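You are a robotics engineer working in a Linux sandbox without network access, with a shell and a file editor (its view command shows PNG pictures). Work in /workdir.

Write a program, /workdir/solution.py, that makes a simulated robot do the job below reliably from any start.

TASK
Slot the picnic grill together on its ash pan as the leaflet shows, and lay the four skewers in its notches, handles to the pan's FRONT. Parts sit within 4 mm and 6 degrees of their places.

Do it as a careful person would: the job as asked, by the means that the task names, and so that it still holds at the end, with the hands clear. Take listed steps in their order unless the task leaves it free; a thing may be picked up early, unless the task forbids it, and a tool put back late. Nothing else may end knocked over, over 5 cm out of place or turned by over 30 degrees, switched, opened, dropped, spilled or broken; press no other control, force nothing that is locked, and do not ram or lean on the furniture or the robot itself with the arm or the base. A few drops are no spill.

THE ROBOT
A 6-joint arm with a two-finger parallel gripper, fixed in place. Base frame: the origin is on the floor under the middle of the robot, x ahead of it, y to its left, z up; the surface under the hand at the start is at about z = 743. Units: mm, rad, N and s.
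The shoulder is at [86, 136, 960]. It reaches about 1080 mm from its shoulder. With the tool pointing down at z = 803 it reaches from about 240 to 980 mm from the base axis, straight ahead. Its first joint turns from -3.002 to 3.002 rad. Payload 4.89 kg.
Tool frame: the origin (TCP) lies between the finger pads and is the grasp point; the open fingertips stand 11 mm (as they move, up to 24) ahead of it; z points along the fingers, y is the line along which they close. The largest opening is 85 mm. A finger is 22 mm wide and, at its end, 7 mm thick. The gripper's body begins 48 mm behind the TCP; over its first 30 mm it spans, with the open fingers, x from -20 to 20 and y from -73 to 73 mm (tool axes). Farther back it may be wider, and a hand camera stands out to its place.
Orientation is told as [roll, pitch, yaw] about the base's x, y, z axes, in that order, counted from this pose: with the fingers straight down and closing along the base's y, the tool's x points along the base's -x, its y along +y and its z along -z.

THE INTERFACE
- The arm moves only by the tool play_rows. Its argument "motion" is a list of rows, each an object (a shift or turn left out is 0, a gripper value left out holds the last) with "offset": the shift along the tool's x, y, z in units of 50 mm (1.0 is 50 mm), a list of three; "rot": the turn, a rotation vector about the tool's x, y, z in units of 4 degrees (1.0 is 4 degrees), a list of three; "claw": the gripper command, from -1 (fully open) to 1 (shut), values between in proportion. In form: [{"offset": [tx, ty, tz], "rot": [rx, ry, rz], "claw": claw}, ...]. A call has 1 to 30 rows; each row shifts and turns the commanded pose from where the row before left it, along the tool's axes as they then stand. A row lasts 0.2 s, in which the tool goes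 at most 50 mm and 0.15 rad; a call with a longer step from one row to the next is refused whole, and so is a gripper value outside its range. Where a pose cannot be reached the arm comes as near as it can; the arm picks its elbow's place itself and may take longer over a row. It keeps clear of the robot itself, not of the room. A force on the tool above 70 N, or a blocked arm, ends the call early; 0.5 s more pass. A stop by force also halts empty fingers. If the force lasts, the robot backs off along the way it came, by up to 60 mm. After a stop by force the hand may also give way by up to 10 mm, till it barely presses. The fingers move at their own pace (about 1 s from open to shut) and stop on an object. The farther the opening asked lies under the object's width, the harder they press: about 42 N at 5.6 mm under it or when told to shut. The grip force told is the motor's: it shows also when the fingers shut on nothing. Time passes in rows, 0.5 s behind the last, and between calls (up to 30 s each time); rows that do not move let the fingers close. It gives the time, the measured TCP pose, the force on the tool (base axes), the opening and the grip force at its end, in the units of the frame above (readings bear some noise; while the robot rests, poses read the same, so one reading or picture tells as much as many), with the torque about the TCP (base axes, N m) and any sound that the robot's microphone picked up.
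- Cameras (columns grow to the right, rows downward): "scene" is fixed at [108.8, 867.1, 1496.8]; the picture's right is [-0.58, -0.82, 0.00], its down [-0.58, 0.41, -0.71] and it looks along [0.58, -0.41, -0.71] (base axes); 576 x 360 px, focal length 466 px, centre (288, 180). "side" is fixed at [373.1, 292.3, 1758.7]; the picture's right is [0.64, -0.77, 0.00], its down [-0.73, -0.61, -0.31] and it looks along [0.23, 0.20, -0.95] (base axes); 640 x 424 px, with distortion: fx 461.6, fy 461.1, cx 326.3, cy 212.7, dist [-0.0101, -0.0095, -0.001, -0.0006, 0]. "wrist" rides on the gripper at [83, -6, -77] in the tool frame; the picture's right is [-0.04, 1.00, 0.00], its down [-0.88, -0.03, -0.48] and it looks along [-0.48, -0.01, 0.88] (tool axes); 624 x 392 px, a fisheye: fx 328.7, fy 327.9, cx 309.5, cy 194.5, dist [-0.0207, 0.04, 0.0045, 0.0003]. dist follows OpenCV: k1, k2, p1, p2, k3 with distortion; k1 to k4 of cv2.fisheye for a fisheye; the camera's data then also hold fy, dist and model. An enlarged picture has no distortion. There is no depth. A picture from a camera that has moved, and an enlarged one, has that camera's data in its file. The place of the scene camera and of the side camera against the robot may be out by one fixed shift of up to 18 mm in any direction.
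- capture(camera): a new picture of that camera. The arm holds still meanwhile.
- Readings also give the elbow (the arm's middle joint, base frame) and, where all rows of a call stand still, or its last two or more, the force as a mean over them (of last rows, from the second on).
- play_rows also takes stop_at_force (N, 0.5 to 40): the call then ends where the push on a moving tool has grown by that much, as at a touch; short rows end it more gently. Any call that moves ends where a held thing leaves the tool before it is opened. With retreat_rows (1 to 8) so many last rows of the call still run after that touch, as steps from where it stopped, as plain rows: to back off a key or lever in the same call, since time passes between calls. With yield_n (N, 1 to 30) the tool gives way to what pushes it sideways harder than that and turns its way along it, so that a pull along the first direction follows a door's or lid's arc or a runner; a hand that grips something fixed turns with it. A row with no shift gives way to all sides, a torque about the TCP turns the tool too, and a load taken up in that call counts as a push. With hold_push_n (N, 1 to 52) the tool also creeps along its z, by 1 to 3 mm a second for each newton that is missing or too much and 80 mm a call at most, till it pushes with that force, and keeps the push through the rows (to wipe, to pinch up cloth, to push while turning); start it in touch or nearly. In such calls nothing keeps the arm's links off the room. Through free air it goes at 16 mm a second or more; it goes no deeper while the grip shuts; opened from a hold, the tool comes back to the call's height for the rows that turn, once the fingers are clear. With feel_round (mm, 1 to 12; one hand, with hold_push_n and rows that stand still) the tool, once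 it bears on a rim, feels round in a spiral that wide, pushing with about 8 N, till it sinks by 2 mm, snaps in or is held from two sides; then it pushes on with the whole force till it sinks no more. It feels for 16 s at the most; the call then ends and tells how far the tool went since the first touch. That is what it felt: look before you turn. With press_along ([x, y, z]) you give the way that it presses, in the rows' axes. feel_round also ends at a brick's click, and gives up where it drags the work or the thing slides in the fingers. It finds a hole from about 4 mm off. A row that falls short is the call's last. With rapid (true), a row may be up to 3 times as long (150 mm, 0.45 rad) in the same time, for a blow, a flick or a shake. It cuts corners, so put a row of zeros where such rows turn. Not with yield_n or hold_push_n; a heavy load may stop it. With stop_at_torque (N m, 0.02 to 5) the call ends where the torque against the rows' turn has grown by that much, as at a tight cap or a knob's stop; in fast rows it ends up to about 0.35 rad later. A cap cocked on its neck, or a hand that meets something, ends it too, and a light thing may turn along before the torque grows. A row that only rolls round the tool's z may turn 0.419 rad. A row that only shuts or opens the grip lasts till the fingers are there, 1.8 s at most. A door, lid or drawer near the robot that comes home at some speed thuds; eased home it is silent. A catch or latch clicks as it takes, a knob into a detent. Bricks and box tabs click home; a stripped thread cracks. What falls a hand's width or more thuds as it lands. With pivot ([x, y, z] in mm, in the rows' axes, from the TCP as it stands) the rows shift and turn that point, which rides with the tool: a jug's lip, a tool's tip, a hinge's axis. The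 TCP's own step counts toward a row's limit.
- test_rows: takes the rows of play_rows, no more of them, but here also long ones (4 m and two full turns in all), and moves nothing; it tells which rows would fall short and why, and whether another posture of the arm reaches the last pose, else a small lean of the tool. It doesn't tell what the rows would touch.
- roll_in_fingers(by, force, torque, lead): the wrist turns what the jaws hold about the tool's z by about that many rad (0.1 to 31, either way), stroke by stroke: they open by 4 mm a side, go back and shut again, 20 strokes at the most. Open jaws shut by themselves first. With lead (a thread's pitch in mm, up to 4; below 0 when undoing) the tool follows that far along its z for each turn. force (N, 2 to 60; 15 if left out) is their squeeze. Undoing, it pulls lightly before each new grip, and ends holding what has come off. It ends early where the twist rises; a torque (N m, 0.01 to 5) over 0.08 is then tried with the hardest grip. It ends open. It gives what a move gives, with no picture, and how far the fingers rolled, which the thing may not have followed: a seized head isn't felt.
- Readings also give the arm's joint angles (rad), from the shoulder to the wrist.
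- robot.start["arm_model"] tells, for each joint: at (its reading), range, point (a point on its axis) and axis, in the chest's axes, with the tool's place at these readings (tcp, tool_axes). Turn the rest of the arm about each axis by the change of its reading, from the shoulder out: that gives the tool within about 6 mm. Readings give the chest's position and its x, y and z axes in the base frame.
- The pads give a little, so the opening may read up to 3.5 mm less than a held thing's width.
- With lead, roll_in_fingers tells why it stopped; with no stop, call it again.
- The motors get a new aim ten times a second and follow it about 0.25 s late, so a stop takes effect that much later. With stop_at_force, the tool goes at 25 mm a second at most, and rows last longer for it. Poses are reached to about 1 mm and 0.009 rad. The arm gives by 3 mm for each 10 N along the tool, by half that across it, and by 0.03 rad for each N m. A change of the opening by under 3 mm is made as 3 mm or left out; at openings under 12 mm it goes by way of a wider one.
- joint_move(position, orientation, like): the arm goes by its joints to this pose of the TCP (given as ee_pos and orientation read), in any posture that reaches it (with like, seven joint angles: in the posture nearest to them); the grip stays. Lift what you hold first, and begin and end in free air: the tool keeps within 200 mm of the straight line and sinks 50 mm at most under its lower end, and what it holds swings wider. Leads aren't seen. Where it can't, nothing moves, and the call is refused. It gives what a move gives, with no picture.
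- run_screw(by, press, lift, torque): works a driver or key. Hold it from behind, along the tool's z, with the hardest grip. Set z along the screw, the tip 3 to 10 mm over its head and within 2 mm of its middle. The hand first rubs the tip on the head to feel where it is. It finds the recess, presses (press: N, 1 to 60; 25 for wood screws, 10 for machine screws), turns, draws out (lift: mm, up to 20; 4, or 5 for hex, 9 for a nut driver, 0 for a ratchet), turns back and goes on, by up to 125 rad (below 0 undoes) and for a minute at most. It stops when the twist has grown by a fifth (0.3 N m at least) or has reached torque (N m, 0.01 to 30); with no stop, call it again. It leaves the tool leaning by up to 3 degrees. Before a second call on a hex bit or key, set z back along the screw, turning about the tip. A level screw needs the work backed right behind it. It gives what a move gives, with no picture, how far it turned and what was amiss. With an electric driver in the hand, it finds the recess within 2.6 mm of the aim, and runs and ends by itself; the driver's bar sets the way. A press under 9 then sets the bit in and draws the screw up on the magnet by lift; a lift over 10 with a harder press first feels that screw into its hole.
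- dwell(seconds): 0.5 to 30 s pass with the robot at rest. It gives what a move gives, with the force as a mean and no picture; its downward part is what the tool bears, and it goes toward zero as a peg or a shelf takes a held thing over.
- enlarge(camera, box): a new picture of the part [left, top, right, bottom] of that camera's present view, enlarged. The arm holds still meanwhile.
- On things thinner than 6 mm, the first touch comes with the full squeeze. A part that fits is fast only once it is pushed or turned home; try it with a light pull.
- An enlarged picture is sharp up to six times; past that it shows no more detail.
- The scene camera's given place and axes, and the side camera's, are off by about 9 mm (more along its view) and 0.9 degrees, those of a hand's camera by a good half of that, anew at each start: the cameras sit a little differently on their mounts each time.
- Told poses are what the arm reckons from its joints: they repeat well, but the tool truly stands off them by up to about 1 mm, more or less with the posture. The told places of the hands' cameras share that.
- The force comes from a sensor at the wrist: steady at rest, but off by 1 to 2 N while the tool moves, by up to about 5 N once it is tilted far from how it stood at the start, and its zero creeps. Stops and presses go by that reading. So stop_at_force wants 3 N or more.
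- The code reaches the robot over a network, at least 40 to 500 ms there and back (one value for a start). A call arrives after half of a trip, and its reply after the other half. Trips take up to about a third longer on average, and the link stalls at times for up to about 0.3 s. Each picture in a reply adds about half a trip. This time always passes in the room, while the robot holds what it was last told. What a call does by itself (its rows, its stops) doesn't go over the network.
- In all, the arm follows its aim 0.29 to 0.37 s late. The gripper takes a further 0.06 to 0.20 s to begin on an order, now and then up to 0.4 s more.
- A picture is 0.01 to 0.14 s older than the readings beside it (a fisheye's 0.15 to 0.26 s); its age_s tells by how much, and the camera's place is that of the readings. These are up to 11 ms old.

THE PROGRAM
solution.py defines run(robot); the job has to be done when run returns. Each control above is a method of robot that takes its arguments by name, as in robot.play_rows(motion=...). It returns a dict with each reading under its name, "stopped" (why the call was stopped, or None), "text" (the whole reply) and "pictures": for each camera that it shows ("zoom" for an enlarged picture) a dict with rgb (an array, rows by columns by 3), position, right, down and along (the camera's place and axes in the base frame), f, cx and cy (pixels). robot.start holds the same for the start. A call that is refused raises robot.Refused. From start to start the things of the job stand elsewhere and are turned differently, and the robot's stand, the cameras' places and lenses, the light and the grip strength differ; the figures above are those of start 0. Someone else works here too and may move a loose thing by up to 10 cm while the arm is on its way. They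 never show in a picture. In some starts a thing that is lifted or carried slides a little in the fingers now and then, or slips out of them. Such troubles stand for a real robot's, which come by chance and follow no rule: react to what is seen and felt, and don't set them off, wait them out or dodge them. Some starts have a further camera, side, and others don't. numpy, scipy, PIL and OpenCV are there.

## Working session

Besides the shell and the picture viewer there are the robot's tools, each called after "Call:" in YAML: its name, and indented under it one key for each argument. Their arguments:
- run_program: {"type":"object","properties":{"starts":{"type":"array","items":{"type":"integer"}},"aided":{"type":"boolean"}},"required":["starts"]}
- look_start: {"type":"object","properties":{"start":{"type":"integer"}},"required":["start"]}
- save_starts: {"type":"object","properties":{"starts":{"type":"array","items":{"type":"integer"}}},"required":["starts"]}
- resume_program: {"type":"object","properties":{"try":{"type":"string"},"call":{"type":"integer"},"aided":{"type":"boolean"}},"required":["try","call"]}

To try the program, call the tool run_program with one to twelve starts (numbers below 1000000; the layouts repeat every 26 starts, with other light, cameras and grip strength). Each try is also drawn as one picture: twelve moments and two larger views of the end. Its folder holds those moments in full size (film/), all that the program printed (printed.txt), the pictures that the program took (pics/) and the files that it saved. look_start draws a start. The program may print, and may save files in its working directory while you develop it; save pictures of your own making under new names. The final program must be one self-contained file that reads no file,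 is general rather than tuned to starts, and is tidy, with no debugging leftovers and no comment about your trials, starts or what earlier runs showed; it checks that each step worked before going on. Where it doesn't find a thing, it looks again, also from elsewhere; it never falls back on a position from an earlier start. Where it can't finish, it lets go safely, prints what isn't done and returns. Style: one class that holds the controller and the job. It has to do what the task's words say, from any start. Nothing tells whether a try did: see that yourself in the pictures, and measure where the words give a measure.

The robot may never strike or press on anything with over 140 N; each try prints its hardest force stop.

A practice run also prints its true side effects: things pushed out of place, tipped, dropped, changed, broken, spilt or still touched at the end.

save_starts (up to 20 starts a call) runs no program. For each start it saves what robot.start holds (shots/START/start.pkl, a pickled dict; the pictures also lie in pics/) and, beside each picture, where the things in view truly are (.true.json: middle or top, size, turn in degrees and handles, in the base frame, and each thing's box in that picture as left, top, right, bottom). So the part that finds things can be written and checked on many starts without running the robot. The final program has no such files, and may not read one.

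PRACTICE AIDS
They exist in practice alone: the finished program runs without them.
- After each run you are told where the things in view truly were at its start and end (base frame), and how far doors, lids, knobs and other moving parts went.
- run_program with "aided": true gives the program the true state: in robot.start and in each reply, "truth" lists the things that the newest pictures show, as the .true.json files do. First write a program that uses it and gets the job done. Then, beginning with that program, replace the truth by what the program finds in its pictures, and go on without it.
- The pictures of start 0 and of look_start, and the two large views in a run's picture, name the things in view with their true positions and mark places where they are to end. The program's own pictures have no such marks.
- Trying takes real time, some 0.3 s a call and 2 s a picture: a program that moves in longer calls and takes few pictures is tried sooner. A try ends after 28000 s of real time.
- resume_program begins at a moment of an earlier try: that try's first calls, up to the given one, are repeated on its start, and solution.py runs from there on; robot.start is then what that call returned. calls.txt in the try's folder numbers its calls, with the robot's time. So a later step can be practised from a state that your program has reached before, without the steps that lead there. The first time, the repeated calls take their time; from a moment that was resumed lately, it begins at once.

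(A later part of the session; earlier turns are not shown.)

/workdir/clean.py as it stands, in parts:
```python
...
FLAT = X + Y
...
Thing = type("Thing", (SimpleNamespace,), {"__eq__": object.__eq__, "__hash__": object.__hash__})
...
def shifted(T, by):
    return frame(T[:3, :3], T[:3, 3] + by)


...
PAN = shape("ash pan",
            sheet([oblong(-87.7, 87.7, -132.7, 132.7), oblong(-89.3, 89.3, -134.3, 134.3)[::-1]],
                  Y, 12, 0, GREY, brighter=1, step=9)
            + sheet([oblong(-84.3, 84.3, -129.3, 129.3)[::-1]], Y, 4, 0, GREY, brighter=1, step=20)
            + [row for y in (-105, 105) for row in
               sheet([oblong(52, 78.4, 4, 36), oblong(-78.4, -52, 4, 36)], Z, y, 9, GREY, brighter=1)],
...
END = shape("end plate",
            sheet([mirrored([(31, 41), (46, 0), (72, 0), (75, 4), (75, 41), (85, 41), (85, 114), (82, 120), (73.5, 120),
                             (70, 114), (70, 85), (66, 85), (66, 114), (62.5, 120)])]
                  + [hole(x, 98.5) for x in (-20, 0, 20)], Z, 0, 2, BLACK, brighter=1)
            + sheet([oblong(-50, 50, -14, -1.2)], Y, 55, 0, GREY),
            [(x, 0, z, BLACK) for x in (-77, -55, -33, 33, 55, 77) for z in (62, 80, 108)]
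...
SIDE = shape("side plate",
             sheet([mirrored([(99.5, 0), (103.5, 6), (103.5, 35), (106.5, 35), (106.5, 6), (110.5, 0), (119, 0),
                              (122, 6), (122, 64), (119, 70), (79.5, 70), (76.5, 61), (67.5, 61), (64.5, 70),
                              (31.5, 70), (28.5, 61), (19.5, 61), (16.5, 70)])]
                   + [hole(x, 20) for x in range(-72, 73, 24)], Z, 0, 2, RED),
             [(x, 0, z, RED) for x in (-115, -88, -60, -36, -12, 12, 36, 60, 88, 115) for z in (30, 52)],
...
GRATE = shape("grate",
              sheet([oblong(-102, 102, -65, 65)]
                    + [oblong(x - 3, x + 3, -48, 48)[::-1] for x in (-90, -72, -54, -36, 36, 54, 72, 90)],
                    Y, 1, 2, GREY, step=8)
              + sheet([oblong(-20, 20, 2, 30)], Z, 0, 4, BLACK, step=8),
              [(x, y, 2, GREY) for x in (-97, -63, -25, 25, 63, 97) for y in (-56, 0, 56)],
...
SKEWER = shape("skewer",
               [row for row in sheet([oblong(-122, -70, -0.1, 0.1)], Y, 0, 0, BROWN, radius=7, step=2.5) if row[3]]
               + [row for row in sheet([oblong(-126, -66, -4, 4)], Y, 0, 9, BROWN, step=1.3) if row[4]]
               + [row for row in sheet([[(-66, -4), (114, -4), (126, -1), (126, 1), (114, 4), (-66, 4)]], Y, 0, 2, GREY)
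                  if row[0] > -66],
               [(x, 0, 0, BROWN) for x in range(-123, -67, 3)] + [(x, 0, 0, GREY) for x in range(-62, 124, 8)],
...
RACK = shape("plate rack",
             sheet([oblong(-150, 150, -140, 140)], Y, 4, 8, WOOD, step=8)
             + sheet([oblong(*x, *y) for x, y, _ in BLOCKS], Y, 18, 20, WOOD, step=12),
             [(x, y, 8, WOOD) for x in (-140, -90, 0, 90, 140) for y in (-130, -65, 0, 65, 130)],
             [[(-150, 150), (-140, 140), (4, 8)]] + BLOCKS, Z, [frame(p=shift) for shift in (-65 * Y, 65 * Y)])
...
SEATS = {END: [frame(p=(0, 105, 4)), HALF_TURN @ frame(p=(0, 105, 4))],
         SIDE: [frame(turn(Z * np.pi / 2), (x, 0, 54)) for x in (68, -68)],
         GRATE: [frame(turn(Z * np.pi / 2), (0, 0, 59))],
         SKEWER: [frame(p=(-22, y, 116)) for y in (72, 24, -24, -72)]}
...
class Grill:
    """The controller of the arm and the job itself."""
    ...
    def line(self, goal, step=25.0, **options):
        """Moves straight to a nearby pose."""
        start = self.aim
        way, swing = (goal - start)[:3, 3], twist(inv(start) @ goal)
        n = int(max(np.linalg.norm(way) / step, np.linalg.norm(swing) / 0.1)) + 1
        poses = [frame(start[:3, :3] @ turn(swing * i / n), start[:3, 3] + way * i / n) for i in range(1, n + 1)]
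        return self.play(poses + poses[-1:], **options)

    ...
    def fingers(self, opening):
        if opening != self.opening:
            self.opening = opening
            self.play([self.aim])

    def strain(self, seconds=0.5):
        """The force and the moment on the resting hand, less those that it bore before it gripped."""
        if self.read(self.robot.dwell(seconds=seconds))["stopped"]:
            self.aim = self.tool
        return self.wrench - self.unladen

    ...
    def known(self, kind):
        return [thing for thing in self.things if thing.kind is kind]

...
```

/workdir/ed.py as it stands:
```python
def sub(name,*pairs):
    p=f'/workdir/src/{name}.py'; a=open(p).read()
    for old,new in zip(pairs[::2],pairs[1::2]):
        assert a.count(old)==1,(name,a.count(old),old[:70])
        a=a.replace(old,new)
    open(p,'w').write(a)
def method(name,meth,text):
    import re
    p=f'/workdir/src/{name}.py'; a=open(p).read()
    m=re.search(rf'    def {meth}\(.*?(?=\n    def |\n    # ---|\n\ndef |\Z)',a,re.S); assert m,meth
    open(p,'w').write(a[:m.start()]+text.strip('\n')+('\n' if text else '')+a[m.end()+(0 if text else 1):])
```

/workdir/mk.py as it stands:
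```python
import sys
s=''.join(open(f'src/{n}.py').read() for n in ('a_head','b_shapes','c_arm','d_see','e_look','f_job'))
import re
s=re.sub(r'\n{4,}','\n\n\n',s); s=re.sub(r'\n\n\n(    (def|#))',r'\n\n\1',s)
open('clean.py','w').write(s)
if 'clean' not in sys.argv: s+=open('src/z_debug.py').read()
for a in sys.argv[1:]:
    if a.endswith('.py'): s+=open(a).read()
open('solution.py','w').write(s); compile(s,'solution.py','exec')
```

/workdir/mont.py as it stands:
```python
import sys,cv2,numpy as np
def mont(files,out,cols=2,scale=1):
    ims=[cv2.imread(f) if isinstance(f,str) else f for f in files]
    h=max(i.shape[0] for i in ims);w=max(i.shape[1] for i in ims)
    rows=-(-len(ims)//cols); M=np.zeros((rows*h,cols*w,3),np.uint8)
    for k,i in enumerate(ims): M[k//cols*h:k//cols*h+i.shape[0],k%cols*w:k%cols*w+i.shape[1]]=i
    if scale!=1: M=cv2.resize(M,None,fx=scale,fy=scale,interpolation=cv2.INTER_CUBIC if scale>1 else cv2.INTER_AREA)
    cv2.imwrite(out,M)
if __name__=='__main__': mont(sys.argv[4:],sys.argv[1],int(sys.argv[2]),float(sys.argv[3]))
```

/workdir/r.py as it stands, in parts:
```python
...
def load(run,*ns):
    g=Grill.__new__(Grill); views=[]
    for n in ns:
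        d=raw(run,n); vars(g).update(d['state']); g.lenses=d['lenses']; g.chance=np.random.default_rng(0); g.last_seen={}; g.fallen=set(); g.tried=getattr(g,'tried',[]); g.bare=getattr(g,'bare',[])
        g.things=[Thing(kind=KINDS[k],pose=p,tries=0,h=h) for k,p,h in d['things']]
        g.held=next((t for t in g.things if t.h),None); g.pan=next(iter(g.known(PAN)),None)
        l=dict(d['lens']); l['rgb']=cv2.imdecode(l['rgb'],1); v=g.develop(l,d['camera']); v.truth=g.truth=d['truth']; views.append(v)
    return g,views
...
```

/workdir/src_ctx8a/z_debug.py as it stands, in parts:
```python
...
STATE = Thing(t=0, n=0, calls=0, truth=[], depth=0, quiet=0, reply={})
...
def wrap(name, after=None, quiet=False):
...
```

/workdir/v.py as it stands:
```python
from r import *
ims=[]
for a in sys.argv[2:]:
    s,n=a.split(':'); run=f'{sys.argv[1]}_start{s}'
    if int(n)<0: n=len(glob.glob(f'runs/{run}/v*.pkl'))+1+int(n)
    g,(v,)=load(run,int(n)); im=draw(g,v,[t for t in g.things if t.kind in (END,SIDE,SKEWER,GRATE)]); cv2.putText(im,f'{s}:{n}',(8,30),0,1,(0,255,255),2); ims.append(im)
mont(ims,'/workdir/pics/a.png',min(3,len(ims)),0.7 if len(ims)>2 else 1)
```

```bash
cd /workdir && awk '/take grate/{p=1} p{print} /put True/{if(p)exit}' runs/037_start259/log.txt | cut -c1-170
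```

```text
497#199 take grate True cost 0.1 G[0 0 29] z[0.00 0.00 -1.00] lean -0.03 to -0.03 goal -0.00 open 24 spare 182 off[-0.3 0.2 0.0] w4.1 g25.2 F[-0.5 0.9 0.1] 
498#200 strain [1.6 1.1 0.3][0.04 0.22 0.00][557.2 -45.3 771.4] 
507#206 strain [1.2 -0.4 0.3][0.21 0.37 -0.04][556.9 -44.9 784.3] 
510#208 strain [-0.5 -0.3 7.6][0.22 0.39 -0.05][556.9 -44.9 784.3] 
513#210 strain [-2.8 0.5 18.2][0.24 0.24 -0.04][557.0 -45.0 784.2] 
516#212 strain [-2.9 0.9 20.6][0.14 0.22 -0.04][557.4 -45.1 782.0] 
533#214 strain [-0.8 0.1 20.2][0.15 0.07 -0.01][557.7 -45.3 780.8] 
550#216 strain [-0.6 7.2 20.9][0.34 0.22 -0.01][558.5 -46.7 778.0] 
568#218 strain [0.1 6.0 20.7][0.30 0.22 -0.01][558.6 -47.2 777.0] 
585#220 strain [0.2 8.5 20.9][0.33 0.06 0.00][558.6 -49.0 775.1] 
602#222 strain [1.4 6.7 21.5][0.33 0.07 0.01][558.3 -49.7 773.5] 
619#224 strain [0.5 8.6 21.5][0.19 0.06 0.00][558.4 -51.2 771.7] 
636#226 strain [0.1 6.5 21.4][0.22 0.17 0.02][558.6 -52.0 770.0] 
654#228 strain [0.9 9.4 21.7][0.11 0.15 0.00][558.6 -53.4 768.2] 
671#230 strain [-0.6 6.8 26.3][0.09 0.22 0.02][558.9 -54.3 768.2] 
688#232 strain [1.5 7.8 25.8][0.09 -0.04 0.06][558.7 -55.3 768.2] 
705#234 strain [0.7 7.9 26.8][0.17 -0.02 0.03][558.6 -56.3 768.0] 
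722#236 strain [0.1 7.8 28.8][0.13 0.01 0.06][558.8 -57.2 768.3] 
739#238 strain [1.0 7.7 28.6][0.15 0.49 -0.06][558.9 -57.9 768.1] 
756#240 strain [1.6 7.5 26.1][0.12 0.22 -0.03][558.7 -59.1 768.1] 
773#242 strain [0.1 9.6 29.0][0.17 0.22 -0.04][558.7 -60.3 768.1] 
781#246 ease_out [1.9 -14.9 1.8][0.1 -0.8 -0.5] 
782#247 strain [1.1 -1.2 -0.2][0.14 0.42 -0.05][558.8 -60.1 773.1] 
791#253 strain [0.5 -1.8 0.1][0.13 -0.09 -0.04][556.8 -59.7 782.6] 
794#255 strain [-1.8 -0.4 10.1][0.18 -0.05 -0.04][556.8 -59.7 782.5] 
797#257 strain [-4.1 0.4 20.4][0.20 0.17 -0.04][556.9 -59.7 782.3] 
800#259 strain [-3.9 0.5 20.4][0.16 0.18 -0.03][557.4 -59.7 780.7] 
817#261 strain [-0.7 0.6 19.9][0.23 0.21 -0.02][557.9 -60.1 779.0] 
834#263 strain [-0.4 4.8 20.8][0.31 0.16 -0.01][558.3 -60.9 777.2] 
852#265 strain [0.8 8.1 21.1][0.40 0.16 0.00][558.3 -62.4 775.6] 
869#267 strain [0.7 8.2 20.9][0.34 0.11 0.01][558.2 -63.9 773.6] 
886#269 strain [-0.0 7.1 20.7][0.25 0.11 0.02][558.5 -65.3 771.2] 
903#271 strain [0.4 9.0 21.3][0.31 0.02 0.01][558.4 -66.6 770.0] 
920#273 strain [-0.2 5.3 21.8][0.26 0.06 -0.01][558.7 -67.2 768.4] 
938#275 strain [0.4 7.5 26.0][0.25 0.09 0.22][559.0 -69.6 768.6] 
955#277 strain [0.7 3.9 25.4][0.28 0.48 0.18][559.0 -70.3 768.5] 
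972#279 strain [0.8 8.3 28.2][0.31 0.10 0.26][559.1 -71.7 768.7] 
989#281 strain [1.3 7.0 27.9][0.23 0.55 0.21][559.0 -72.8 768.6] 
1006#283 strain [1.3 6.9 27.9][0.27 0.06 0.28][559.0 -73.9 768.7] 
1023#285 strain [1.3 7.3 27.9][0.27 0.51 0.22][559.0 -75.1 768.6] 
1030#289 ease_out [1.9 -15.3 0.6][-0.3 -0.3 -0.2] 
1031#290 strain [0.6 -0.5 -0.2][0.08 -0.02 0.19][558.9 -74.8 771.9] 
1040#296 strain [0.1 -3.8 0.0][0.14 0.13 -0.06][556.4 -59.3 782.7] 
1043#298 strain [-3.4 0.8 10.6][0.19 -0.05 -0.04][556.8 -59.5 782.7] 
1046#300 strain [-4.5 -0.6 20.3][0.21 0.13 -0.03][557.0 -59.6 782.5] 
1049#302 strain [-4.1 -0.1 20.9][0.20 0.10 -0.01][557.3 -59.9 780.5] 
1066#304 strain [-3.5 -0.2 20.4][0.17 0.10 0.04][558.2 -59.8 779.4] 
1083#306 strain [-1.4 6.6 20.6][0.22 0.10 0.10][558.8 -61.1 777.2] 
1100#308 strain [1.1 6.9 20.7][0.21 0.04 0.12][558.8 -62.5 775.7] 
1118#310 strain [0.5 7.9 19.5][0.23 0.02 0.16][558.8 -64.1 773.8] 
1135#312 strain [1.0 6.7 20.6][0.14 -0.02 0.17][558.6 -65.0 771.9] 
1152#314 strain [0.1 5.8 19.0][0.64 0.32 0.05][558.1 -66.9 767.1] 
1169#316 strain [-0.6 6.5 20.8][0.59 -0.23 0.08][558.4 -67.8 767.3] 
1187#318 strain [-1.6 6.7 26.0][0.71 0.32 0.02][558.7 -68.7 767.4] 
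1204#320 strain [0.5 7.9 25.6][0.69 0.36 0.02][558.7 -69.7 767.0] 
1221#322 strain [0.1 8.0 28.1][0.76 0.66 -0.02][558.7 -71.0 767.1] 
1233#324 !! ['stopped: the force on the tool passed its limit at 141 N (the readings are from after the stop); the commanded'] [559.0, -74.6, 767.4]
1233#324 strain [0.0 8.3 28.2][0.39 0.11 0.01][559.0 -74.6 767.4] 
1238#328 ease_out [3.2 -14.7 -0.7][-0.5 0.3 0.2] 
1240#329 strain [0.5 -0.1 0.6][0.32 -0.13 0.03][560.4 -74.2 770.6] 
1247#331 strain [-0.1 -0.8 -4.3][0.11 -0.02 -0.03][560.4 -73.8 805.8] 
1271#337 check_grip v52 gra s0.85 t0/1 e[-0.1 -0.7 -0.3] y0.3 G[0.1 0.0 28.9] z[0.00 0.00 -1.00] 
1281#340 put True left[-0.3 -0.3 -0.1] F[-0.2 0.1 -2.6] held True 
```

```bash
cd /workdir && for s in 260 264; do awk '/take grate/{p=1} p{print} /put True/{if(p)exit}' runs/037_start$s/log.txt | grep -B1 "ease_out\|take\|lift" | grep -v "^--" | cut -c1-130; done; grep -c ease_out runs/0[12]*/log.txt runs/03*/log.txt | grep -v ":0"; grep -H "passed its limit" runs/0[123]*/log.txt | cut -c1-130
```

```text
608#212 take grate True cost 0.2 G[0 0 29] z[0.00 0.00 -1.00] lean 0.02 to 0.02 goal -0.00 open 24 spare 180 off[0.5 -0.2 -1.9] w4
907#257 strain [-1.5 8.5 28.1][0.12 -0.24 0.04][703.3 56.1 777.9] 
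916#262 ease_out [2.1 -15.0 2.4][0.1 1.1 0.7] 
1197#305 strain [-1.0 8.0 26.1][0.14 -0.14 -0.02][704.1 42.0 778.1] 
1206#309 ease_out [2.0 -15.9 1.5][0.1 1.6 0.8] 
1488#352 strain [-1.1 8.2 28.1][0.13 -0.09 0.06][704.8 41.8 778.1] 
1495#356 ease_out [2.9 -15.3 0.1][0.4 1.1 0.7] 
1744#395 strain [-0.3 7.8 28.3][0.02 0.41 0.43][704.1 41.0 778.8] 
1751#399 ease_out [0.5 -15.8 2.9][1.0 -1.2 0.4] 
1999#438 strain [-2.1 8.0 26.5][0.17 0.37 0.18][703.1 41.0 777.4] 
2006#442 ease_out [-2.7 -14.4 0.4][1.1 -0.8 0.5] 
559#220 take grate True cost 0.1 G[0 0 29] z[0.00 0.00 -1.00] lean 0.02 to 0.02 goal 0.00 open 24 spare 180 off[0.2 0.8 1.4] w4.4 
850#265 strain [-0.1 8.7 29.8][0.04 0.52 0.01][649.9 -76.8 767.2] 
859#270 ease_out [1.0 -12.9 2.9][-0.2 -1.4 -0.4] 
1150#315 strain [-0.6 8.8 28.0][-0.17 -0.13 0.05][648.3 -90.8 767.2] 
1156#319 ease_out [0.8 -15.0 1.5][-0.3 0.1 0.3] 
1449#364 strain [0.6 9.1 27.8][-0.10 0.45 -0.01][648.1 -92.9 767.4] 
1457#368 ease_out [-1.1 -14.4 1.3][-0.4 -0.5 -0.6] 
1749#413 strain [0.6 6.9 27.7][-0.08 0.17 0.23][648.0 -93.3 767.7] 
1755#417 ease_out [0.1 -14.7 1.4][-0.8 -1.7 -0.5] 
2014#458 strain [0.7 9.2 27.0][-0.15 0.07 0.28][648.3 -92.8 767.9] 
2020#462 ease_out [0.8 -14.8 -0.3][-0.9 -0.9 -0.2] 
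2312#507 strain [-0.9 7.8 28.3][0.02 0.28 0.04][648.3 -93.2 766.5] 
2320#511 ease_out [1.1 -15.4 0.6][-1.0 0.3 -1.4] 
runs/014_start22/log.txt:3
runs/015_start26/log.txt:16
runs/015_start30/log.txt:13
runs/015_start51/log.txt:6
runs/018_start0/log.txt:21
runs/018_start25/log.txt:4
runs/020_start0/log.txt:5
runs/020_start22/log.txt:1
runs/020_start25/log.txt:3
runs/020_start4/log.txt:5
runs/020_start74/log.txt:2
runs/020_start77/log.txt:3
runs/037_start259/log.txt:3
runs/037_start260/log.txt:5
runs/037_start264/log.txt:6
runs/014_start22/log.txt:713#208 !! ['stopped in row 2: the force on the tool passed its limit at 70 N (the readings are from afte
runs/015_start26/log.txt:1882#472 !! ['stopped: the force on the tool passed its limit at 70 N (the readings are from after the st
runs/018_start25/log.txt:1105#319 !! ['stopped: the force on the tool passed its limit at 116 N (the readings are from after the s
runs/020_start25/log.txt:1221#316 !! ['stopped: the force on the tool passed its limit at 70 N (the readings are from after the st
runs/037_start259/log.txt:1233#324 !! ['stopped: the force on the tool passed its limit at 141 N (the readings are from after the 
```

```bash
cd /workdir && grep -h -A16 "def ease_out" src_ctx3/*.py src_ctx4/*.py | cut -c1-170; grep "confirm.*gra\|confirm v5[0-9]" runs/037_start259/log.txt | head -5; python3 - <<'E'
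from r import *
for run in ('037_start259','037_start260','037_start264','020_start22','020_start25'):
  last=None
  for f in sorted(glob.glob(f'runs/{run}/v*.pkl')):
    d=pickle.load(open(f,'rb'))
    for t in d['truth']:
        if 'board' in t['name'] and (last is None or np.linalg.norm(np.array(t['centre'])-last)>1):
            last=np.array(t['centre']); print(run,f[-7:-4],d['call'],t['centre'],t['size'],t['yaw'],round(d['state']['scale'],3),[(x['centre'],x['size']) for x in d['truth'] if 'grate' in x['name']])
E
python3 v.py 037 259:49 259:50
```

```text
    def ease_out(self, rest, away):
        """Draws a grate that is caught under the skewer rails slowly away, bearing on it so that the board stays."""
        self.line(rest, step=2)
        wanted = self.force + 42 * Z - 18 * away
        self.line(shifted(rest, -18 * Z), step=2)
        for _ in range(5):
            lack = np.clip(0.3 * (self.force - wanted), -5, 5)
            self.line(shifted(self.aim, away * (away @ lack) + Z * lack), step=1)
            self.read(self.robot.dwell(seconds=12))
        self.line(shifted(rest, away * (away @ (self.tool - rest)[:3, 3]) + 9 * Z), step=2)

    def put(self, plan):
        """Carries the held thing to its seat and lowers it in. Tells whether it got to the bottom."""
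        kind, seat = plan.thing.kind, inv(self.pan.pose) @ plan.goal
        for nudge in ((0, 0, 0), (0, 0, 0), (2.5, 0, 0), (-2.5, 0, 0), (0, 2.5, 0), (0, -2.5, 0)):
            goal = self.pan.pose @ seat @ frame(p=nudge)
            if self.travel(shifted(goal, (RISE[kind] + 20) * Z) @ self.grip):
--
    def ease_out(self, rest, away):
        """Draws a grate that is caught under the skewer rails slowly away, bearing on it so that the board stays."""
        self.line(rest, step=2)
        self.line(shifted(rest, -18 * Z), step=2)
        for seconds in (0.5, 0.5, 0.5, 0.5, 30, 30, 30, 30, 30):
            lack = np.clip(0.3 * (self.strain(seconds)[0] - 42 * Z + 18 * away), -5, 5)
            if away @ (self.tool - rest)[:3, 3] > 9 or not self.line(shifted(self.aim, away * (away @ lack) + Z * lack), step=1):
                break
        self.line(shifted(rest, away * (away @ (self.tool - rest)[:3, 3])), step=2)

    def bring(self, plan):
        """Carries the held thing to just above its goal, minding where the grill is and how the thing sits in the fingers."""
        rise = RISE[plan.thing.kind] * Z
        if not self.travel(shifted(plan.goal, rise + 20 * Z) @ self.grip):
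            return False
        if self.over_pan(plan.goal[:3, 3]):
            if not self.grill_stands():
479#192 confirm v50 True gra s0.92 t2/1 e[-0.2 -0.8 -0.1] y-0.3  
1294#348 confirm v54 True ash s0.39 t0/0 e[-0.8 -0.6 0.4] y0.5  
1294#348 confirm v54 True gra s0.82 t0/0 e[0.6 -0.2 0.1] y0.3 seat[-0.5 -0.4 -0.2] a0.2 
1304#352 confirm v56 False ske s0.41 t0/0 e[-4.3 -10.9 0.8] y1.0  
037_start259 003 6 [555.0, 20.0, 744.0] [264.0, 290.0, 23.0] -89.0 1.0 [([557.0, -45.0, 758.0], [212.0, 135.0, 31.0])]
037_start259 051 336 [557.0, -1.0, 744.0] [264.0, 290.0, 23.0] -90.0 1.034 [([541.0, 327.0, 915.0], [212.0, 135.0, 31.0])]
037_start260 004 8 [694.0, 134.0, 754.0] [261.0, 322.0, 22.0] -85.0 1.0 [([700.0, 70.0, 767.0], [214.0, 137.0, 31.0])]
037_start260 051 452 [696.0, 117.0, 754.0] [261.0, 322.0, 22.0] -88.0 1.049 [([694.0, 455.0, 934.0], [214.0, 137.0, 31.0])]
037_start264 003 6 [654.0, 4.0, 743.0] [269.0, 289.0, 22.0] -94.0 1.0 [([648.0, -62.0, 757.0], [218.0, 139.0, 32.0])]
037_start264 054 521 [657.0, -17.0, 743.0] [269.0, 289.0, 22.0] -97.0 1.057 [([656.0, 316.0, 917.0], [218.0, 139.0, 32.0])]
020_start22 003 6 [568.0, 19.0, 758.0] [262.0, 307.0, 24.0] -94.0 1.0 [([563.0, -46.0, 771.0], [210.0, 134.0, 31.0])]
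020_start22 051 243 [570.0, 8.0, 758.0] [262.0, 307.0, 24.0] -94.0 1.022 [([590.0, 313.0, 921.0], [210.0, 134.0, 31.0])]
020_start25 003 6 [555.0, 20.0, 744.0] [264.0, 290.0, 23.0] -89.0 1.0 [([557.0, -45.0, 758.0], [212.0, 135.0, 31.0])]
020_start25 051 339 [557.0, 2.0, 744.0] [264.0, 290.0, 23.0] -91.0 1.03 [([541.0, 333.0, 893.0], [212.0, 135.0, 31.0])]
```

View /workdir/pics/a.png

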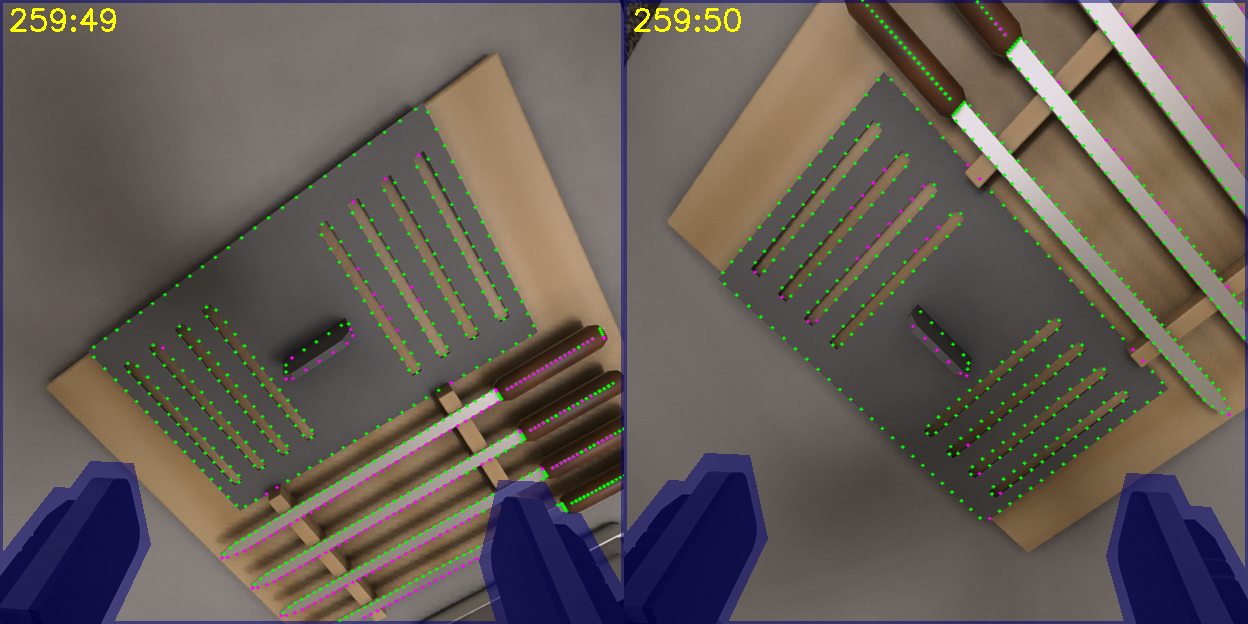

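```bash
cd /workdir && python3 - <<'E'
import ed
ed.method('f_job','shift_grip','')
ed.method('f_job','ease_out','''
    def ease_out(self, rest, away):
        """Pushes a grate out from under the skewer rails by its tab, bearing on it so that the board stays behind.

        Only one finger lies against the tab. The other stands clear, as the grate may jump when it comes free.
        """
        self.line(rest, step=2)
        self.fingers(24)
        start = shifted(rest, 9 * away)
        self.line(start, step=2)
        for seconds in [0.5] * 5 + [10] * 20:
            lack = np.clip(0.25 * (self.strain(seconds)[0] - 36 * Z + 15 * away * (seconds > 1)), -4, 4)
            onward = shifted(self.aim, away * (away @ lack) + Z * lack)
            if away @ (self.tool - start)[:3, 3] > 15 or not self.line(onward, step=1):
                break
        self.line(self.tool, step=2)
        self.line(shifted(rest, (self.tool - start)[:3, 3] * FLAT), step=2)
        self.fingers(0)
''')
E
cat > mkr.py <<'E'
# resume practice: python3 mkr.py run view fetches
import sys,os
run,view,n=sys.argv[1:4]
open('x_resume.py','w').write(f'''

def _survey(g):
    KINDS={{k.name:k for k in (PAN,END,SIDE,GRATE,SKEWER,RACK)}}
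    d=pickle.load(open('/workdir/runs/{run}/v{int(view):03d}.pkl','rb'))
    keep={{k:getattr(g,k) for k in ('tool','aim','width','elbow','wrench','opening')}}
    vars(g).update(d['state']); vars(g).update(keep)
    g.things=[Thing(kind=KINDS[k],pose=p,tries=0) for k,p,h in d['things']]; g.pan=g.known(PAN)[0]
    for k in SEATS:
        if g.known(k): g.last_seen[k]=g.known(k)[-1].pose[:3,3]
Grill.survey=_survey; Grill.make_room=lambda g:None
_run=run
def run(robot):
    d=pickle.load(open('/workdir/shots/{run.split("start")[1]}/start.pkl','rb'))
    r=robot.dwell(seconds=0.5)
    class R:
        start={{**d,**r,'pictures':d['pictures']}}; Refused=robot.Refused
        def __getattr__(s,n): return getattr(robot,n)
    _run(R())
_fetch=Grill.fetch
def fetch(g,kind):
    STATE.depth+=1
    if STATE.depth>{n}: raise RuntimeError('enough')
    _fetch(g,kind)
Grill.fetch=fetch
def _rel(g,r,*a):
    T=[t for c in g.lenses for t in g.robot.capture(camera=c)['truth']]
    return str({{t['name']:(t['centre'],t['yaw']) for t in T if 'board' in t['name'] or 'grate' in t['name']}})
wrap('ease_out',_rel)
''')
os.system('python3 mk.py x_resume.py')
E
python3 mkr.py 037_start259 50 1
```

```text
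(no output)
```

Call:
save_starts:
  starts: [259,260,264]

```text
shots/259: start.pkl, pics/000_scene.true.json, pics/000_wrist.true.json, pics/000_side.true.json
shots/260: start.pkl, pics/000_scene.true.json, pics/000_wrist.true.json, pics/000_side.true.json
shots/264: start.pkl, pics/000_scene.true.json, pics/000_wrist.true.json, pics/000_side.true.json
```

Call:
resume_program:
  try: "037_start259"
  call: 192
  aided: true

```text
start 259: the program ran to its end; ended at 742 s after 70 calls; force stops 0; side effects: none; picture: runs/039_start259/film.png
truly, at the start (base frame, mm): steel ash pan middle [542.0, 329.0, 751.0], turned -88.0 degrees; black end plate middle [537.0, 745.0, 804.0], turned 5.0 degrees; red side plate middle [549.0, 614.0, 778.0], turned -175.0 degrees; black end plate middle [543.0, 678.0, 804.0], turned 5.0 degrees; red side plate middle [555.0, 547.0, 778.0], turned -175.0 degrees; fire grate middle [557.0, -45.0, 758.0], turned 1.0 degrees; flat skewer middle [554.0, 132.0, 756.0], turned -89.0 degrees; flat skewer middle [554.0, 100.0, 756.0], turned -89.0 degrees; flat skewer middle [555.0, 68.0, 756.0], turned -89.0 degrees; flat skewer middle [555.0, 35.0, 756.0], turned -89.0 degrees; skewer board middle [555.0, 20.0, 744.0], turned -89.0 degrees
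truly, at the end (base frame, mm): steel ash pan middle [542.0, 329.0, 751.0], turned -88.0 degrees; black end plate middle [537.0, 431.0, 799.0], turned 2.0 degrees; red side plate middle [471.0, 326.0, 825.0], turned -87.0 degrees; black end plate middle [546.0, 227.0, 799.0], turned -178.0 degrees; red side plate middle [612.0, 332.0, 825.0], turned 93.0 degrees; fire grate middle [559.0, -62.0, 758.0], turned 1.0 degrees; flat skewer middle [555.0, 116.0, 756.0], turned -89.0 degrees; flat skewer middle [556.0, 84.0, 756.0], turned -89.0 degrees; flat skewer middle [556.0, 52.0, 756.0], turned -89.0 degrees; flat skewer middle [557.0, 20.0, 756.0], turned -89.0 degrees; plate rack middle [546.0, 649.0, 749.0], turned -85.0 degrees; picnic grill leaflet middle [893.0, 356.0, 865.0], turned -108.0 degrees
Not done: grate, skewer; enough.
```

```bash
cd /workdir; cut -c1-150 $(ls -d runs/*_start259 | tail -1)/log.txt
```

```text
490#4 confirm v2 True gra s0.91 t2/1 e[-0.2 -0.7 -0.2] y-0.3  
508#11 fingers shut 4.1 
508#11 take grate True cost 0.1 G[0 0 29] z[0.00 0.00 -1.00] lean -0.03 to -0.03 goal -0.00 open 24 spare 182 off[-0.1 -1.6 -0.6] w4.1 g25.2 F[0.7 1.8
509#12 strain [0.3 2.9 0.2][0.01 -0.06 -0.09][557.0 -46.9 772.0] 
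516#17 strain [-1.3 0.2 -0.2][-0.05 -0.17 -0.01][556.2 -56.2 772.0] 
519#19 strain [-0.4 -0.1 1.3][0.05 -0.07 -0.02][556.8 -56.8 768.3] 
523#21 strain [-2.5 0.9 10.6][0.19 -0.04 -0.02][556.9 -56.5 768.0] 
526#23 strain [-4.3 5.0 21.2][0.50 -0.08 -0.07][557.0 -55.2 768.1] 
530#25 strain [-5.3 5.8 30.7][0.36 0.07 -0.03][557.3 -54.2 767.8] 
542#27 strain [-7.0 2.7 33.6][0.08 0.07 0.02][557.8 -53.8 767.5] 
555#29 strain [-4.0 6.2 33.8][0.36 0.11 0.02][558.2 -55.8 767.8] 
567#31 strain [-4.1 7.7 36.5][0.53 0.12 0.04][558.5 -57.3 767.9] 
579#33 strain [-1.7 9.4 35.9][0.63 0.09 0.00][558.6 -58.8 767.7] 
591#35 strain [-1.6 10.5 36.1][0.68 0.09 -0.02][558.8 -59.9 767.7] 
603#37 strain [-1.9 11.4 36.2][0.62 0.13 -0.01][558.8 -61.1 767.7] 
615#39 strain [-1.6 10.6 36.1][0.61 0.06 -0.03][559.1 -62.0 767.8] 
627#41 strain [-1.5 10.5 36.0][0.62 0.02 0.00][559.1 -62.8 767.7] 
639#43 strain [-1.5 10.9 36.1][0.62 0.09 -0.01][559.1 -63.9 767.8] 
651#45 strain [-1.0 10.5 35.0][0.45 0.14 -0.01][559.2 -65.5 768.1] 
664#47 strain [-1.4 9.9 35.0][0.47 0.10 -0.11][559.0 -67.5 767.1] 
677#49 strain [-1.3 9.9 35.0][0.29 0.20 -0.02][559.2 -66.5 768.1] 
689#51 strain [-1.4 9.9 35.0][0.41 -0.01 -0.06][559.2 -68.9 768.0] 
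702#53 strain [-1.4 10.2 35.7][0.29 0.04 -0.05][559.1 -70.1 768.2] 
715#55 strain [-1.6 9.9 36.4][0.42 0.25 -0.06][559.1 -71.5 767.9] 
718#56 !! ['stopped in row 9: the held thing left the tool; the commanded pose is now the measured one'] [558.9, -70.5, 768.8]
722#58 fingers shut 4.1 
722#58 ease_out [1.2 -14.6 -0.5][-0.8 -0.1 0.9] 
722#59 ease_out dbgerr KeyError('ee_pos') 
725#61 lift False F[-0.2 -0.3 -0.6] 
741#69 confirm v4 True ash s0.47 t0/0 e[-0.6 -0.5 0.4] y0.5  
741#69 END cpu 2 mem 150
```

```bash
cd /workdir && python3 - <<'E'
import ed
ed.method('f_job','ease_out','''
    def ease_out(self, rest, away):
        """Pushes the held grate out from under the skewer rails, bearing on it so that the board stays behind.

        Only one finger lies against its tab meanwhile. The other stands clear, as the grate may jump as it comes free.
        """
        self.line(rest, step=2)
        grate, self.held, start = self.held, None, shifted(rest, 9 * away)
        self.fingers(24)
        self.line(start, step=2)
        for seconds in [0.5] * 5 + [10] * 20:
            lack = np.clip(0.25 * (self.strain(seconds)[0] - 36 * Z + 15 * away * (seconds > 1)), -4, 4)
            onward = shifted(self.aim, away * (away @ lack) + Z * lack)
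            if away @ (self.tool - start)[:3, 3] > 15 or not self.line(onward, step=1):
                break
        rest = shifted(rest, (self.tool - start)[:3, 3] * FLAT)
        self.line(shifted(self.tool, 4 * Z), step=2)
        self.line(rest, step=2)
        self.fingers(0)
        self.held = grate if self.width > 2 else None
''')
E
sed -i "s/T=\[t for c in g.lenses for t in g.robot.capture(camera=c)\['truth'\]\]/T=[t for c in g.lenses for t in g.robot.enlarge(camera=c,box=[0,0,*g.lenses[c]['rgb'].shape[1::-1]])['truth']]/" mkr.py
python3 mkr.py 037_start259 50 1
```

```text
(no output)
```

Call:
resume_program:
  try: "037_start259"
  call: 192
  aided: true

```text
start 259: the program ran to its end; ended at 1268 s after 207 calls; force stops 0; side effects: none; picture: runs/040_start259/film.png
truly, at the start (base frame, mm): steel ash pan middle [542.0, 329.0, 751.0], turned -88.0 degrees; black end plate middle [537.0, 745.0, 804.0], turned 5.0 degrees; red side plate middle [549.0, 614.0, 778.0], turned -175.0 degrees; black end plate middle [543.0, 678.0, 804.0], turned 5.0 degrees; red side plate middle [555.0, 547.0, 778.0], turned -175.0 degrees; fire grate middle [557.0, -45.0, 758.0], turned 1.0 degrees; flat skewer middle [554.0, 132.0, 756.0], turned -89.0 degrees; flat skewer middle [554.0, 100.0, 756.0], turned -89.0 degrees; flat skewer middle [555.0, 68.0, 756.0], turned -89.0 degrees; flat skewer middle [555.0, 35.0, 756.0], turned -89.0 degrees; skewer board middle [555.0, 20.0, 744.0], turned -89.0 degrees
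truly, at the end (base frame, mm): steel ash pan middle [542.0, 329.0, 751.0], turned -88.0 degrees; black end plate middle [537.0, 431.0, 799.0], turned 2.0 degrees; red side plate middle [471.0, 326.0, 825.0], turned -87.0 degrees; black end plate middle [546.0, 227.0, 799.0], turned -178.0 degrees; red side plate middle [612.0, 332.0, 825.0], turned 93.0 degrees; fire grate middle [542.0, 329.0, 809.0], turned 93.0 degrees; flat skewer middle [561.0, 117.0, 756.0], turned -92.0 degrees; flat skewer middle [560.0, 85.0, 756.0], turned -92.0 degrees; flat skewer middle [559.0, 53.0, 756.0], turned -92.0 degrees; flat skewer middle [558.0, 21.0, 756.0], turned -92.0 degrees; plate rack middle [546.0, 649.0, 749.0], turned -85.0 degrees; picnic grill leaflet middle [893.0, 356.0, 865.0], turned -108.0 degrees
Not done: skewer; enough.
```

```bash
cd /workdir; L=$(ls -d runs/*_start259 | tail -1)/log.txt; grep -v strain $L | cut -c1-150; grep strain $L | tail -24
```

```text
490#4 confirm v2 True gra s0.93 t2/1 e[-0.3 -0.8 -0.2] y-0.3  
508#11 fingers shut 4.1 
508#11 take grate True cost 0.1 G[0 0 29] z[0.00 0.00 -1.00] lean -0.03 to -0.03 goal -0.00 open 24 spare 182 off[-0.1 0.0 -0.6] w4.1 g25.6 F[0.3 -0.0
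710#54 !! ['stopped in row 9: the held thing left the tool; the commanded pose is now the measured one'] [558.0, -70.8, 768.5]
714#56 fingers shut 4.1 
714#56 ease_out [2.6 -16.1 -0.1][-1.2 -2.4 -0.0] 
714#59 ease_out {'fire grate': ([559.0, -62.0, 758.0], 1.0), 'skewer board': ([556.0, 4.0, 744.0], -89.0)} 
910#102 !! ['stopped in row 10: the held thing left the tool; the commanded pose is now the measured one'] [558.7, -84.9, 771.8]
913#104 fingers shut 4.4 
913#104 ease_out [2.5 -15.6 0.0][-0.9 -0.3 0.3] 
913#107 ease_out {'fire grate': ([559.0, -75.0, 758.0], 2.0), 'skewer board': ([556.0, -7.0, 744.0], -90.0)} 
1103#148 !! ['stopped in row 10: the held thing left the tool; the commanded pose is now the measured one'] [558.7, -83.5, 770.4]
1106#150 fingers shut 4.4 
1106#150 ease_out [2.6 -15.1 0.4][-0.5 -1.1 0.5] 
1106#153 ease_out {'fire grate': ([560.0, -75.0, 758.0], 2.0), 'skewer board': ([557.0, -4.0, 744.0], -91.0)} 
1206#180 !! ['stopped in row 1: the held thing left the tool; the commanded pose is now the measured one'] [559.0, -75.2, 767.5]
1211#183 fingers shut 4.4 
1211#183 ease_out [2.5 -6.9 -0.7][-0.7 -0.6 0.5] 
1211#186 ease_out {'fire grate': ([559.0, -67.0, 757.0], 1.0), 'skewer board': ([557.0, 7.0, 744.0], -92.0)} 
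1244#195 check_grip v4 gra s0.85 t1/1 e[0.4 -0.0 0.1] y0.1 G[-0.1 0.0 29.7] z[0.00 0.00 -1.00] 
1254#198 put True left[0.6 -0.2 0.1] F[-0.3 0.1 -3.4] held True 
1267#206 confirm v6 True ash s0.41 t0/0 e[-0.9 -0.6 0.4] y0.5  
1267#206 confirm v6 True gra s0.82 t0/0 e[-0.0 -0.5 0.1] y-0.4 seat[-0.0 -0.9 -0.2] a0.1 
1267#206 END cpu 5 mem 190
509#12 strain [1.4 0.6 0.5][0.05 -0.02 -0.04][556.9 -45.3 772.0] 
716#60 strain [-1.0 -3.0 0.3][0.13 -0.14 0.00][559.3 -61.4 771.9] 
915#108 strain [-1.4 0.8 -0.4][0.03 -0.13 0.25][559.3 -74.9 772.0] 
1108#154 strain [-0.8 -1.7 0.0][-0.02 -0.33 0.36][559.5 -74.4 772.4] 
1213#187 strain [-0.8 -0.8 1.4][0.37 0.15 0.02][559.4 -66.1 771.2] 
1220#189 strain [-0.2 -0.5 -4.8][0.06 -0.07 -0.04][559.9 -65.3 806.5] 
```

```bash
cd /workdir && python3 mk.py
```

```text
(no output)
```

Call:
run_program:
  starts: [282,285,286,290,308,311]
  aided: true

```text
start 282: the program ran to its end; ended at 1385 s after 452 calls; force stops 0; side effects: none; picture: runs/041_start282/film.png
truly, at the start (base frame, mm): steel ash pan middle [591.0, 312.0, 764.0], turned -91.0 degrees; black end plate middle [637.0, 709.0, 817.0], turned -6.0 degrees; red side plate middle [624.0, 579.0, 791.0], turned -6.0 degrees; black end plate middle [630.0, 643.0, 817.0], turned -6.0 degrees; red side plate middle [617.0, 513.0, 791.0], turned 174.0 degrees; fire grate middle [563.0, -46.0, 771.0], turned -4.0 degrees; flat skewer middle [576.0, 129.0, 770.0], turned -94.0 degrees; flat skewer middle [574.0, 97.0, 770.0], turned -94.0 degrees; flat skewer middle [571.0, 65.0, 770.0], turned -94.0 degrees; flat skewer middle [569.0, 34.0, 770.0], turned -94.0 degrees
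truly, at the end (base frame, mm): steel ash pan middle [591.0, 311.0, 764.0], turned -91.0 degrees; black end plate middle [592.0, 413.0, 812.0], turned -1.0 degrees; red side plate middle [521.0, 313.0, 837.0], turned -91.0 degrees; black end plate middle [589.0, 210.0, 812.0], turned 179.0 degrees; red side plate middle [660.0, 311.0, 837.0], turned -91.0 degrees; fire grate middle [591.0, 310.0, 822.0], turned -91.0 degrees; flat skewer middle [568.0, 237.0, 865.0], turned -91.0 degrees; flat skewer middle [569.0, 336.0, 865.0], turned -91.0 degrees; flat skewer middle [568.0, 286.0, 865.0], turned -91.0 degrees; flat skewer middle [571.0, 385.0, 865.0], turned -91.0 degrees; plate rack middle [627.0, 613.0, 763.0], turned -96.0 degrees; picnic grill leaflet middle [923.0, 276.0, 878.0], turned -91.0 degrees
The grill is built and the four skewers lie in its notches.

start 285: the program ran to its end; ended at 1675 s after 535 calls; force stops 0; side effects: none; picture: runs/041_start285/film.png
truly, at the start (base frame, mm): steel ash pan middle [542.0, 329.0, 751.0], turned -88.0 degrees; black end plate middle [537.0, 745.0, 804.0], turned 5.0 degrees; red side plate middle [549.0, 614.0, 778.0], turned -175.0 degrees; black end plate middle [543.0, 678.0, 804.0], turned 5.0 degrees; red side plate middle [555.0, 547.0, 778.0], turned -175.0 degrees; fire grate middle [557.0, -45.0, 758.0], turned 1.0 degrees; flat skewer middle [554.0, 132.0, 756.0], turned -89.0 degrees; flat skewer middle [554.0, 100.0, 756.0], turned -89.0 degrees; flat skewer middle [555.0, 68.0, 756.0], turned -89.0 degrees; flat skewer middle [555.0, 36.0, 756.0], turned -89.0 degrees
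truly, at the end (base frame, mm): steel ash pan middle [542.0, 329.0, 751.0], turned -88.0 degrees; black end plate middle [537.0, 431.0, 799.0], turned 2.0 degrees; red side plate middle [471.0, 327.0, 825.0], turned -88.0 degrees; black end plate middle [545.0, 227.0, 799.0], turned -178.0 degrees; red side plate middle [612.0, 332.0, 825.0], turned 92.0 degrees; fire grate middle [541.0, 331.0, 809.0], turned 92.0 degrees; flat skewer middle [522.0, 254.0, 853.0], turned -88.0 degrees; flat skewer middle [520.0, 304.0, 853.0], turned -88.0 degrees; flat skewer middle [518.0, 353.0, 853.0], turned -88.0 degrees; flat skewer middle [516.0, 402.0, 853.0], turned -88.0 degrees; plate rack middle [546.0, 649.0, 749.0], turned -85.0 degrees; picnic grill leaflet middle [893.0, 356.0, 865.0], turned -108.0 degrees
The grill is built and the four skewers lie in its notches.

start 286: the program ran to its end; ended at 3711 s after 1037 calls; force stops 0; side effects: none; picture: runs/041_start286/film.png
truly, at the start (base frame, mm): steel ash pan middle [692.0, 452.0, 762.0], turned -81.0 degrees; black end plate middle [623.0, 859.0, 814.0], turned -173.0 degrees; red side plate middle [612.0, 725.0, 789.0], turned 162.0 degrees; black end plate middle [632.0, 791.0, 814.0], turned -173.0 degrees; red side plate middle [650.0, 654.0, 789.0], turned -173.0 degrees; fire grate middle [700.0, 70.0, 767.0], turned 5.0 degrees; flat skewer middle [637.0, 273.0, 748.0], turned -85.0 degrees; flat skewer middle [687.0, 212.0, 765.0], turned -85.0 degrees; flat skewer middle [690.0, 181.0, 765.0], turned -85.0 degrees; flat skewer middle [693.0, 149.0, 765.0], turned -85.0 degrees
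truly, at the end (base frame, mm): steel ash pan middle [693.0, 480.0, 762.0], turned -87.0 degrees; black end plate middle [698.0, 377.0, 810.0], turned -177.0 degrees; red side plate middle [763.0, 483.0, 836.0], turned -87.0 degrees; black end plate middle [687.0, 583.0, 810.0], turned 3.0 degrees; red side plate middle [622.0, 476.0, 836.0], turned -87.0 degrees; fire grate middle [693.0, 479.0, 820.0], turned 93.0 degrees; flat skewer middle [668.0, 503.0, 864.0], turned -87.0 degrees; flat skewer middle [667.0, 553.0, 864.0], turned -87.0 degrees; flat skewer middle [671.0, 452.0, 864.0], turned -87.0 degrees; flat skewer middle [674.0, 402.0, 864.0], turned -87.0 degrees; plate rack middle [638.0, 769.0, 760.0], turned -84.0 degrees; picnic grill leaflet middle [986.0, 498.0, 875.0], turned -86.0 degrees
The grill is built and the four skewers lie in its notches.

start 290: the program ran to its end; ended at 2416 s after 708 calls; force stops 0; side effects: none; picture: runs/041_start290/film.png
truly, at the start (base frame, mm): steel ash pan middle [659.0, 313.0, 751.0], turned -101.0 degrees; black end plate middle [705.0, 727.0, 805.0], turned -5.0 degrees; red side plate middle [692.0, 593.0, 778.0], turned 175.0 degrees; black end plate middle [698.0, 659.0, 805.0], turned -5.0 degrees; red side plate middle [685.0, 524.0, 778.0], turned 175.0 degrees; fire grate middle [648.0, -62.0, 757.0], turned -4.0 degrees; flat skewer middle [662.0, 117.0, 755.0], turned -94.0 degrees; flat skewer middle [660.0, 85.0, 755.0], turned -94.0 degrees; flat skewer middle [682.0, 65.0, 755.0], turned 86.0 degrees; flat skewer middle [655.0, 19.0, 755.0], turned -94.0 degrees
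truly, at the end (base frame, mm): steel ash pan middle [659.0, 313.0, 751.0], turned -101.0 degrees; black end plate middle [680.0, 416.0, 800.0], turned -11.0 degrees; red side plate middle [588.0, 328.0, 826.0], turned -102.0 degrees; black end plate middle [638.0, 211.0, 800.0], turned 169.0 degrees; red side plate middle [729.0, 299.0, 826.0], turned 79.0 degrees; fire grate middle [659.0, 313.0, 810.0], turned -101.0 degrees; flat skewer middle [642.0, 343.0, 855.0], turned -102.0 degrees; flat skewer middle [632.0, 293.0, 855.0], turned -102.0 degrees; flat skewer middle [621.0, 243.0, 855.0], turned -101.0 degrees; flat skewer middle [652.0, 392.0, 855.0], turned -101.0 degrees; plate rack middle [696.0, 630.0, 749.0], turned -95.0 degrees; picnic grill leaflet middle [1014.0, 263.0, 864.0], turned -91.0 degrees
The grill is built and the four skewers lie in its notches.

start 308: the program ran to its end; ended at 1440 s after 486 calls; force stops 1, the hardest at 72 N; side effects: none; picture: runs/041_start308/film.png
truly, at the start (base frame, mm): steel ash pan middle [591.0, 312.0, 764.0], turned -91.0 degrees; black end plate middle [637.0, 709.0, 817.0], turned -6.0 degrees; red side plate middle [624.0, 579.0, 791.0], turned -6.0 degrees; black end plate middle [630.0, 643.0, 817.0], turned -6.0 degrees; red side plate middle [617.0, 513.0, 791.0], turned 174.0 degrees; fire grate middle [563.0, -46.0, 771.0], turned -4.0 degrees; flat skewer middle [576.0, 129.0, 770.0], turned -94.0 degrees; flat skewer middle [574.0, 97.0, 770.0], turned -94.0 degrees; flat skewer middle [571.0, 65.0, 770.0], turned -94.0 degrees; flat skewer middle [569.0, 34.0, 770.0], turned -94.0 degrees
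truly, at the end (base frame, mm): steel ash pan middle [591.0, 312.0, 764.0], turned -91.0 degrees; black end plate middle [592.0, 413.0, 812.0], turned -1.0 degrees; red side plate middle [520.0, 313.0, 837.0], turned 89.0 degrees; black end plate middle [589.0, 211.0, 812.0], turned 179.0 degrees; red side plate middle [660.0, 311.0, 837.0], turned 89.0 degrees; fire grate middle [590.0, 313.0, 822.0], turned 89.0 degrees; flat skewer middle [569.0, 337.0, 865.0], turned -91.0 degrees; flat skewer middle [568.0, 386.0, 865.0], turned -91.0 degrees; flat skewer middle [567.0, 288.0, 865.0], turned -91.0 degrees; flat skewer middle [567.0, 239.0, 865.0], turned -91.0 degrees; plate rack middle [627.0, 616.0, 763.0], turned -96.0 degrees; picnic grill leaflet middle [923.0, 276.0, 878.0], turned -91.0 degrees; skewer board middle [566.0, 0.0, 758.0], turned -95.0 degrees
The grill is built and the four skewers lie in its notches.

start 311: the program ran to its end; ended at 1665 s after 549 calls; force stops 0; side effects: none; picture: runs/041_start311/film.png
truly, at the start (base frame, mm): steel ash pan middle [542.0, 329.0, 751.0], turned -88.0 degrees; black end plate middle [537.0, 745.0, 804.0], turned 5.0 degrees; red side plate middle [549.0, 614.0, 778.0], turned -175.0 degrees; black end plate middle [543.0, 678.0, 804.0], turned 5.0 degrees; red side plate middle [555.0, 547.0, 778.0], turned -175.0 degrees; fire grate middle [557.0, -45.0, 758.0], turned 1.0 degrees; flat skewer middle [554.0, 132.0, 756.0], turned -89.0 degrees; flat skewer middle [554.0, 100.0, 756.0], turned -89.0 degrees; flat skewer middle [555.0, 68.0, 756.0], turned -89.0 degrees; flat skewer middle [555.0, 36.0, 756.0], turned -89.0 degrees
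truly, at the end (base frame, mm): steel ash pan middle [541.0, 328.0, 751.0], turned -87.0 degrees; black end plate middle [536.0, 430.0, 799.0], turned 3.0 degrees; red side plate middle [471.0, 325.0, 825.0], turned 93.0 degrees; black end plate middle [546.0, 226.0, 799.0], turned -177.0 degrees; red side plate middle [611.0, 332.0, 825.0], turned -87.0 degrees; fire grate middle [540.0, 327.0, 809.0], turned -87.0 degrees; flat skewer middle [519.0, 302.0, 853.0], turned -87.0 degrees; flat skewer middle [521.0, 252.0, 853.0], turned -87.0 degrees; flat skewer middle [514.0, 401.0, 853.0], turned -87.0 degrees; flat skewer middle [517.0, 351.0, 853.0], turned -87.0 degrees; plate rack middle [546.0, 650.0, 749.0], turned -85.0 degrees; picnic grill leaflet middle [893.0, 356.0, 865.0], turned -108.0 degrees
The grill is built and the four skewers lie in its notches.
```

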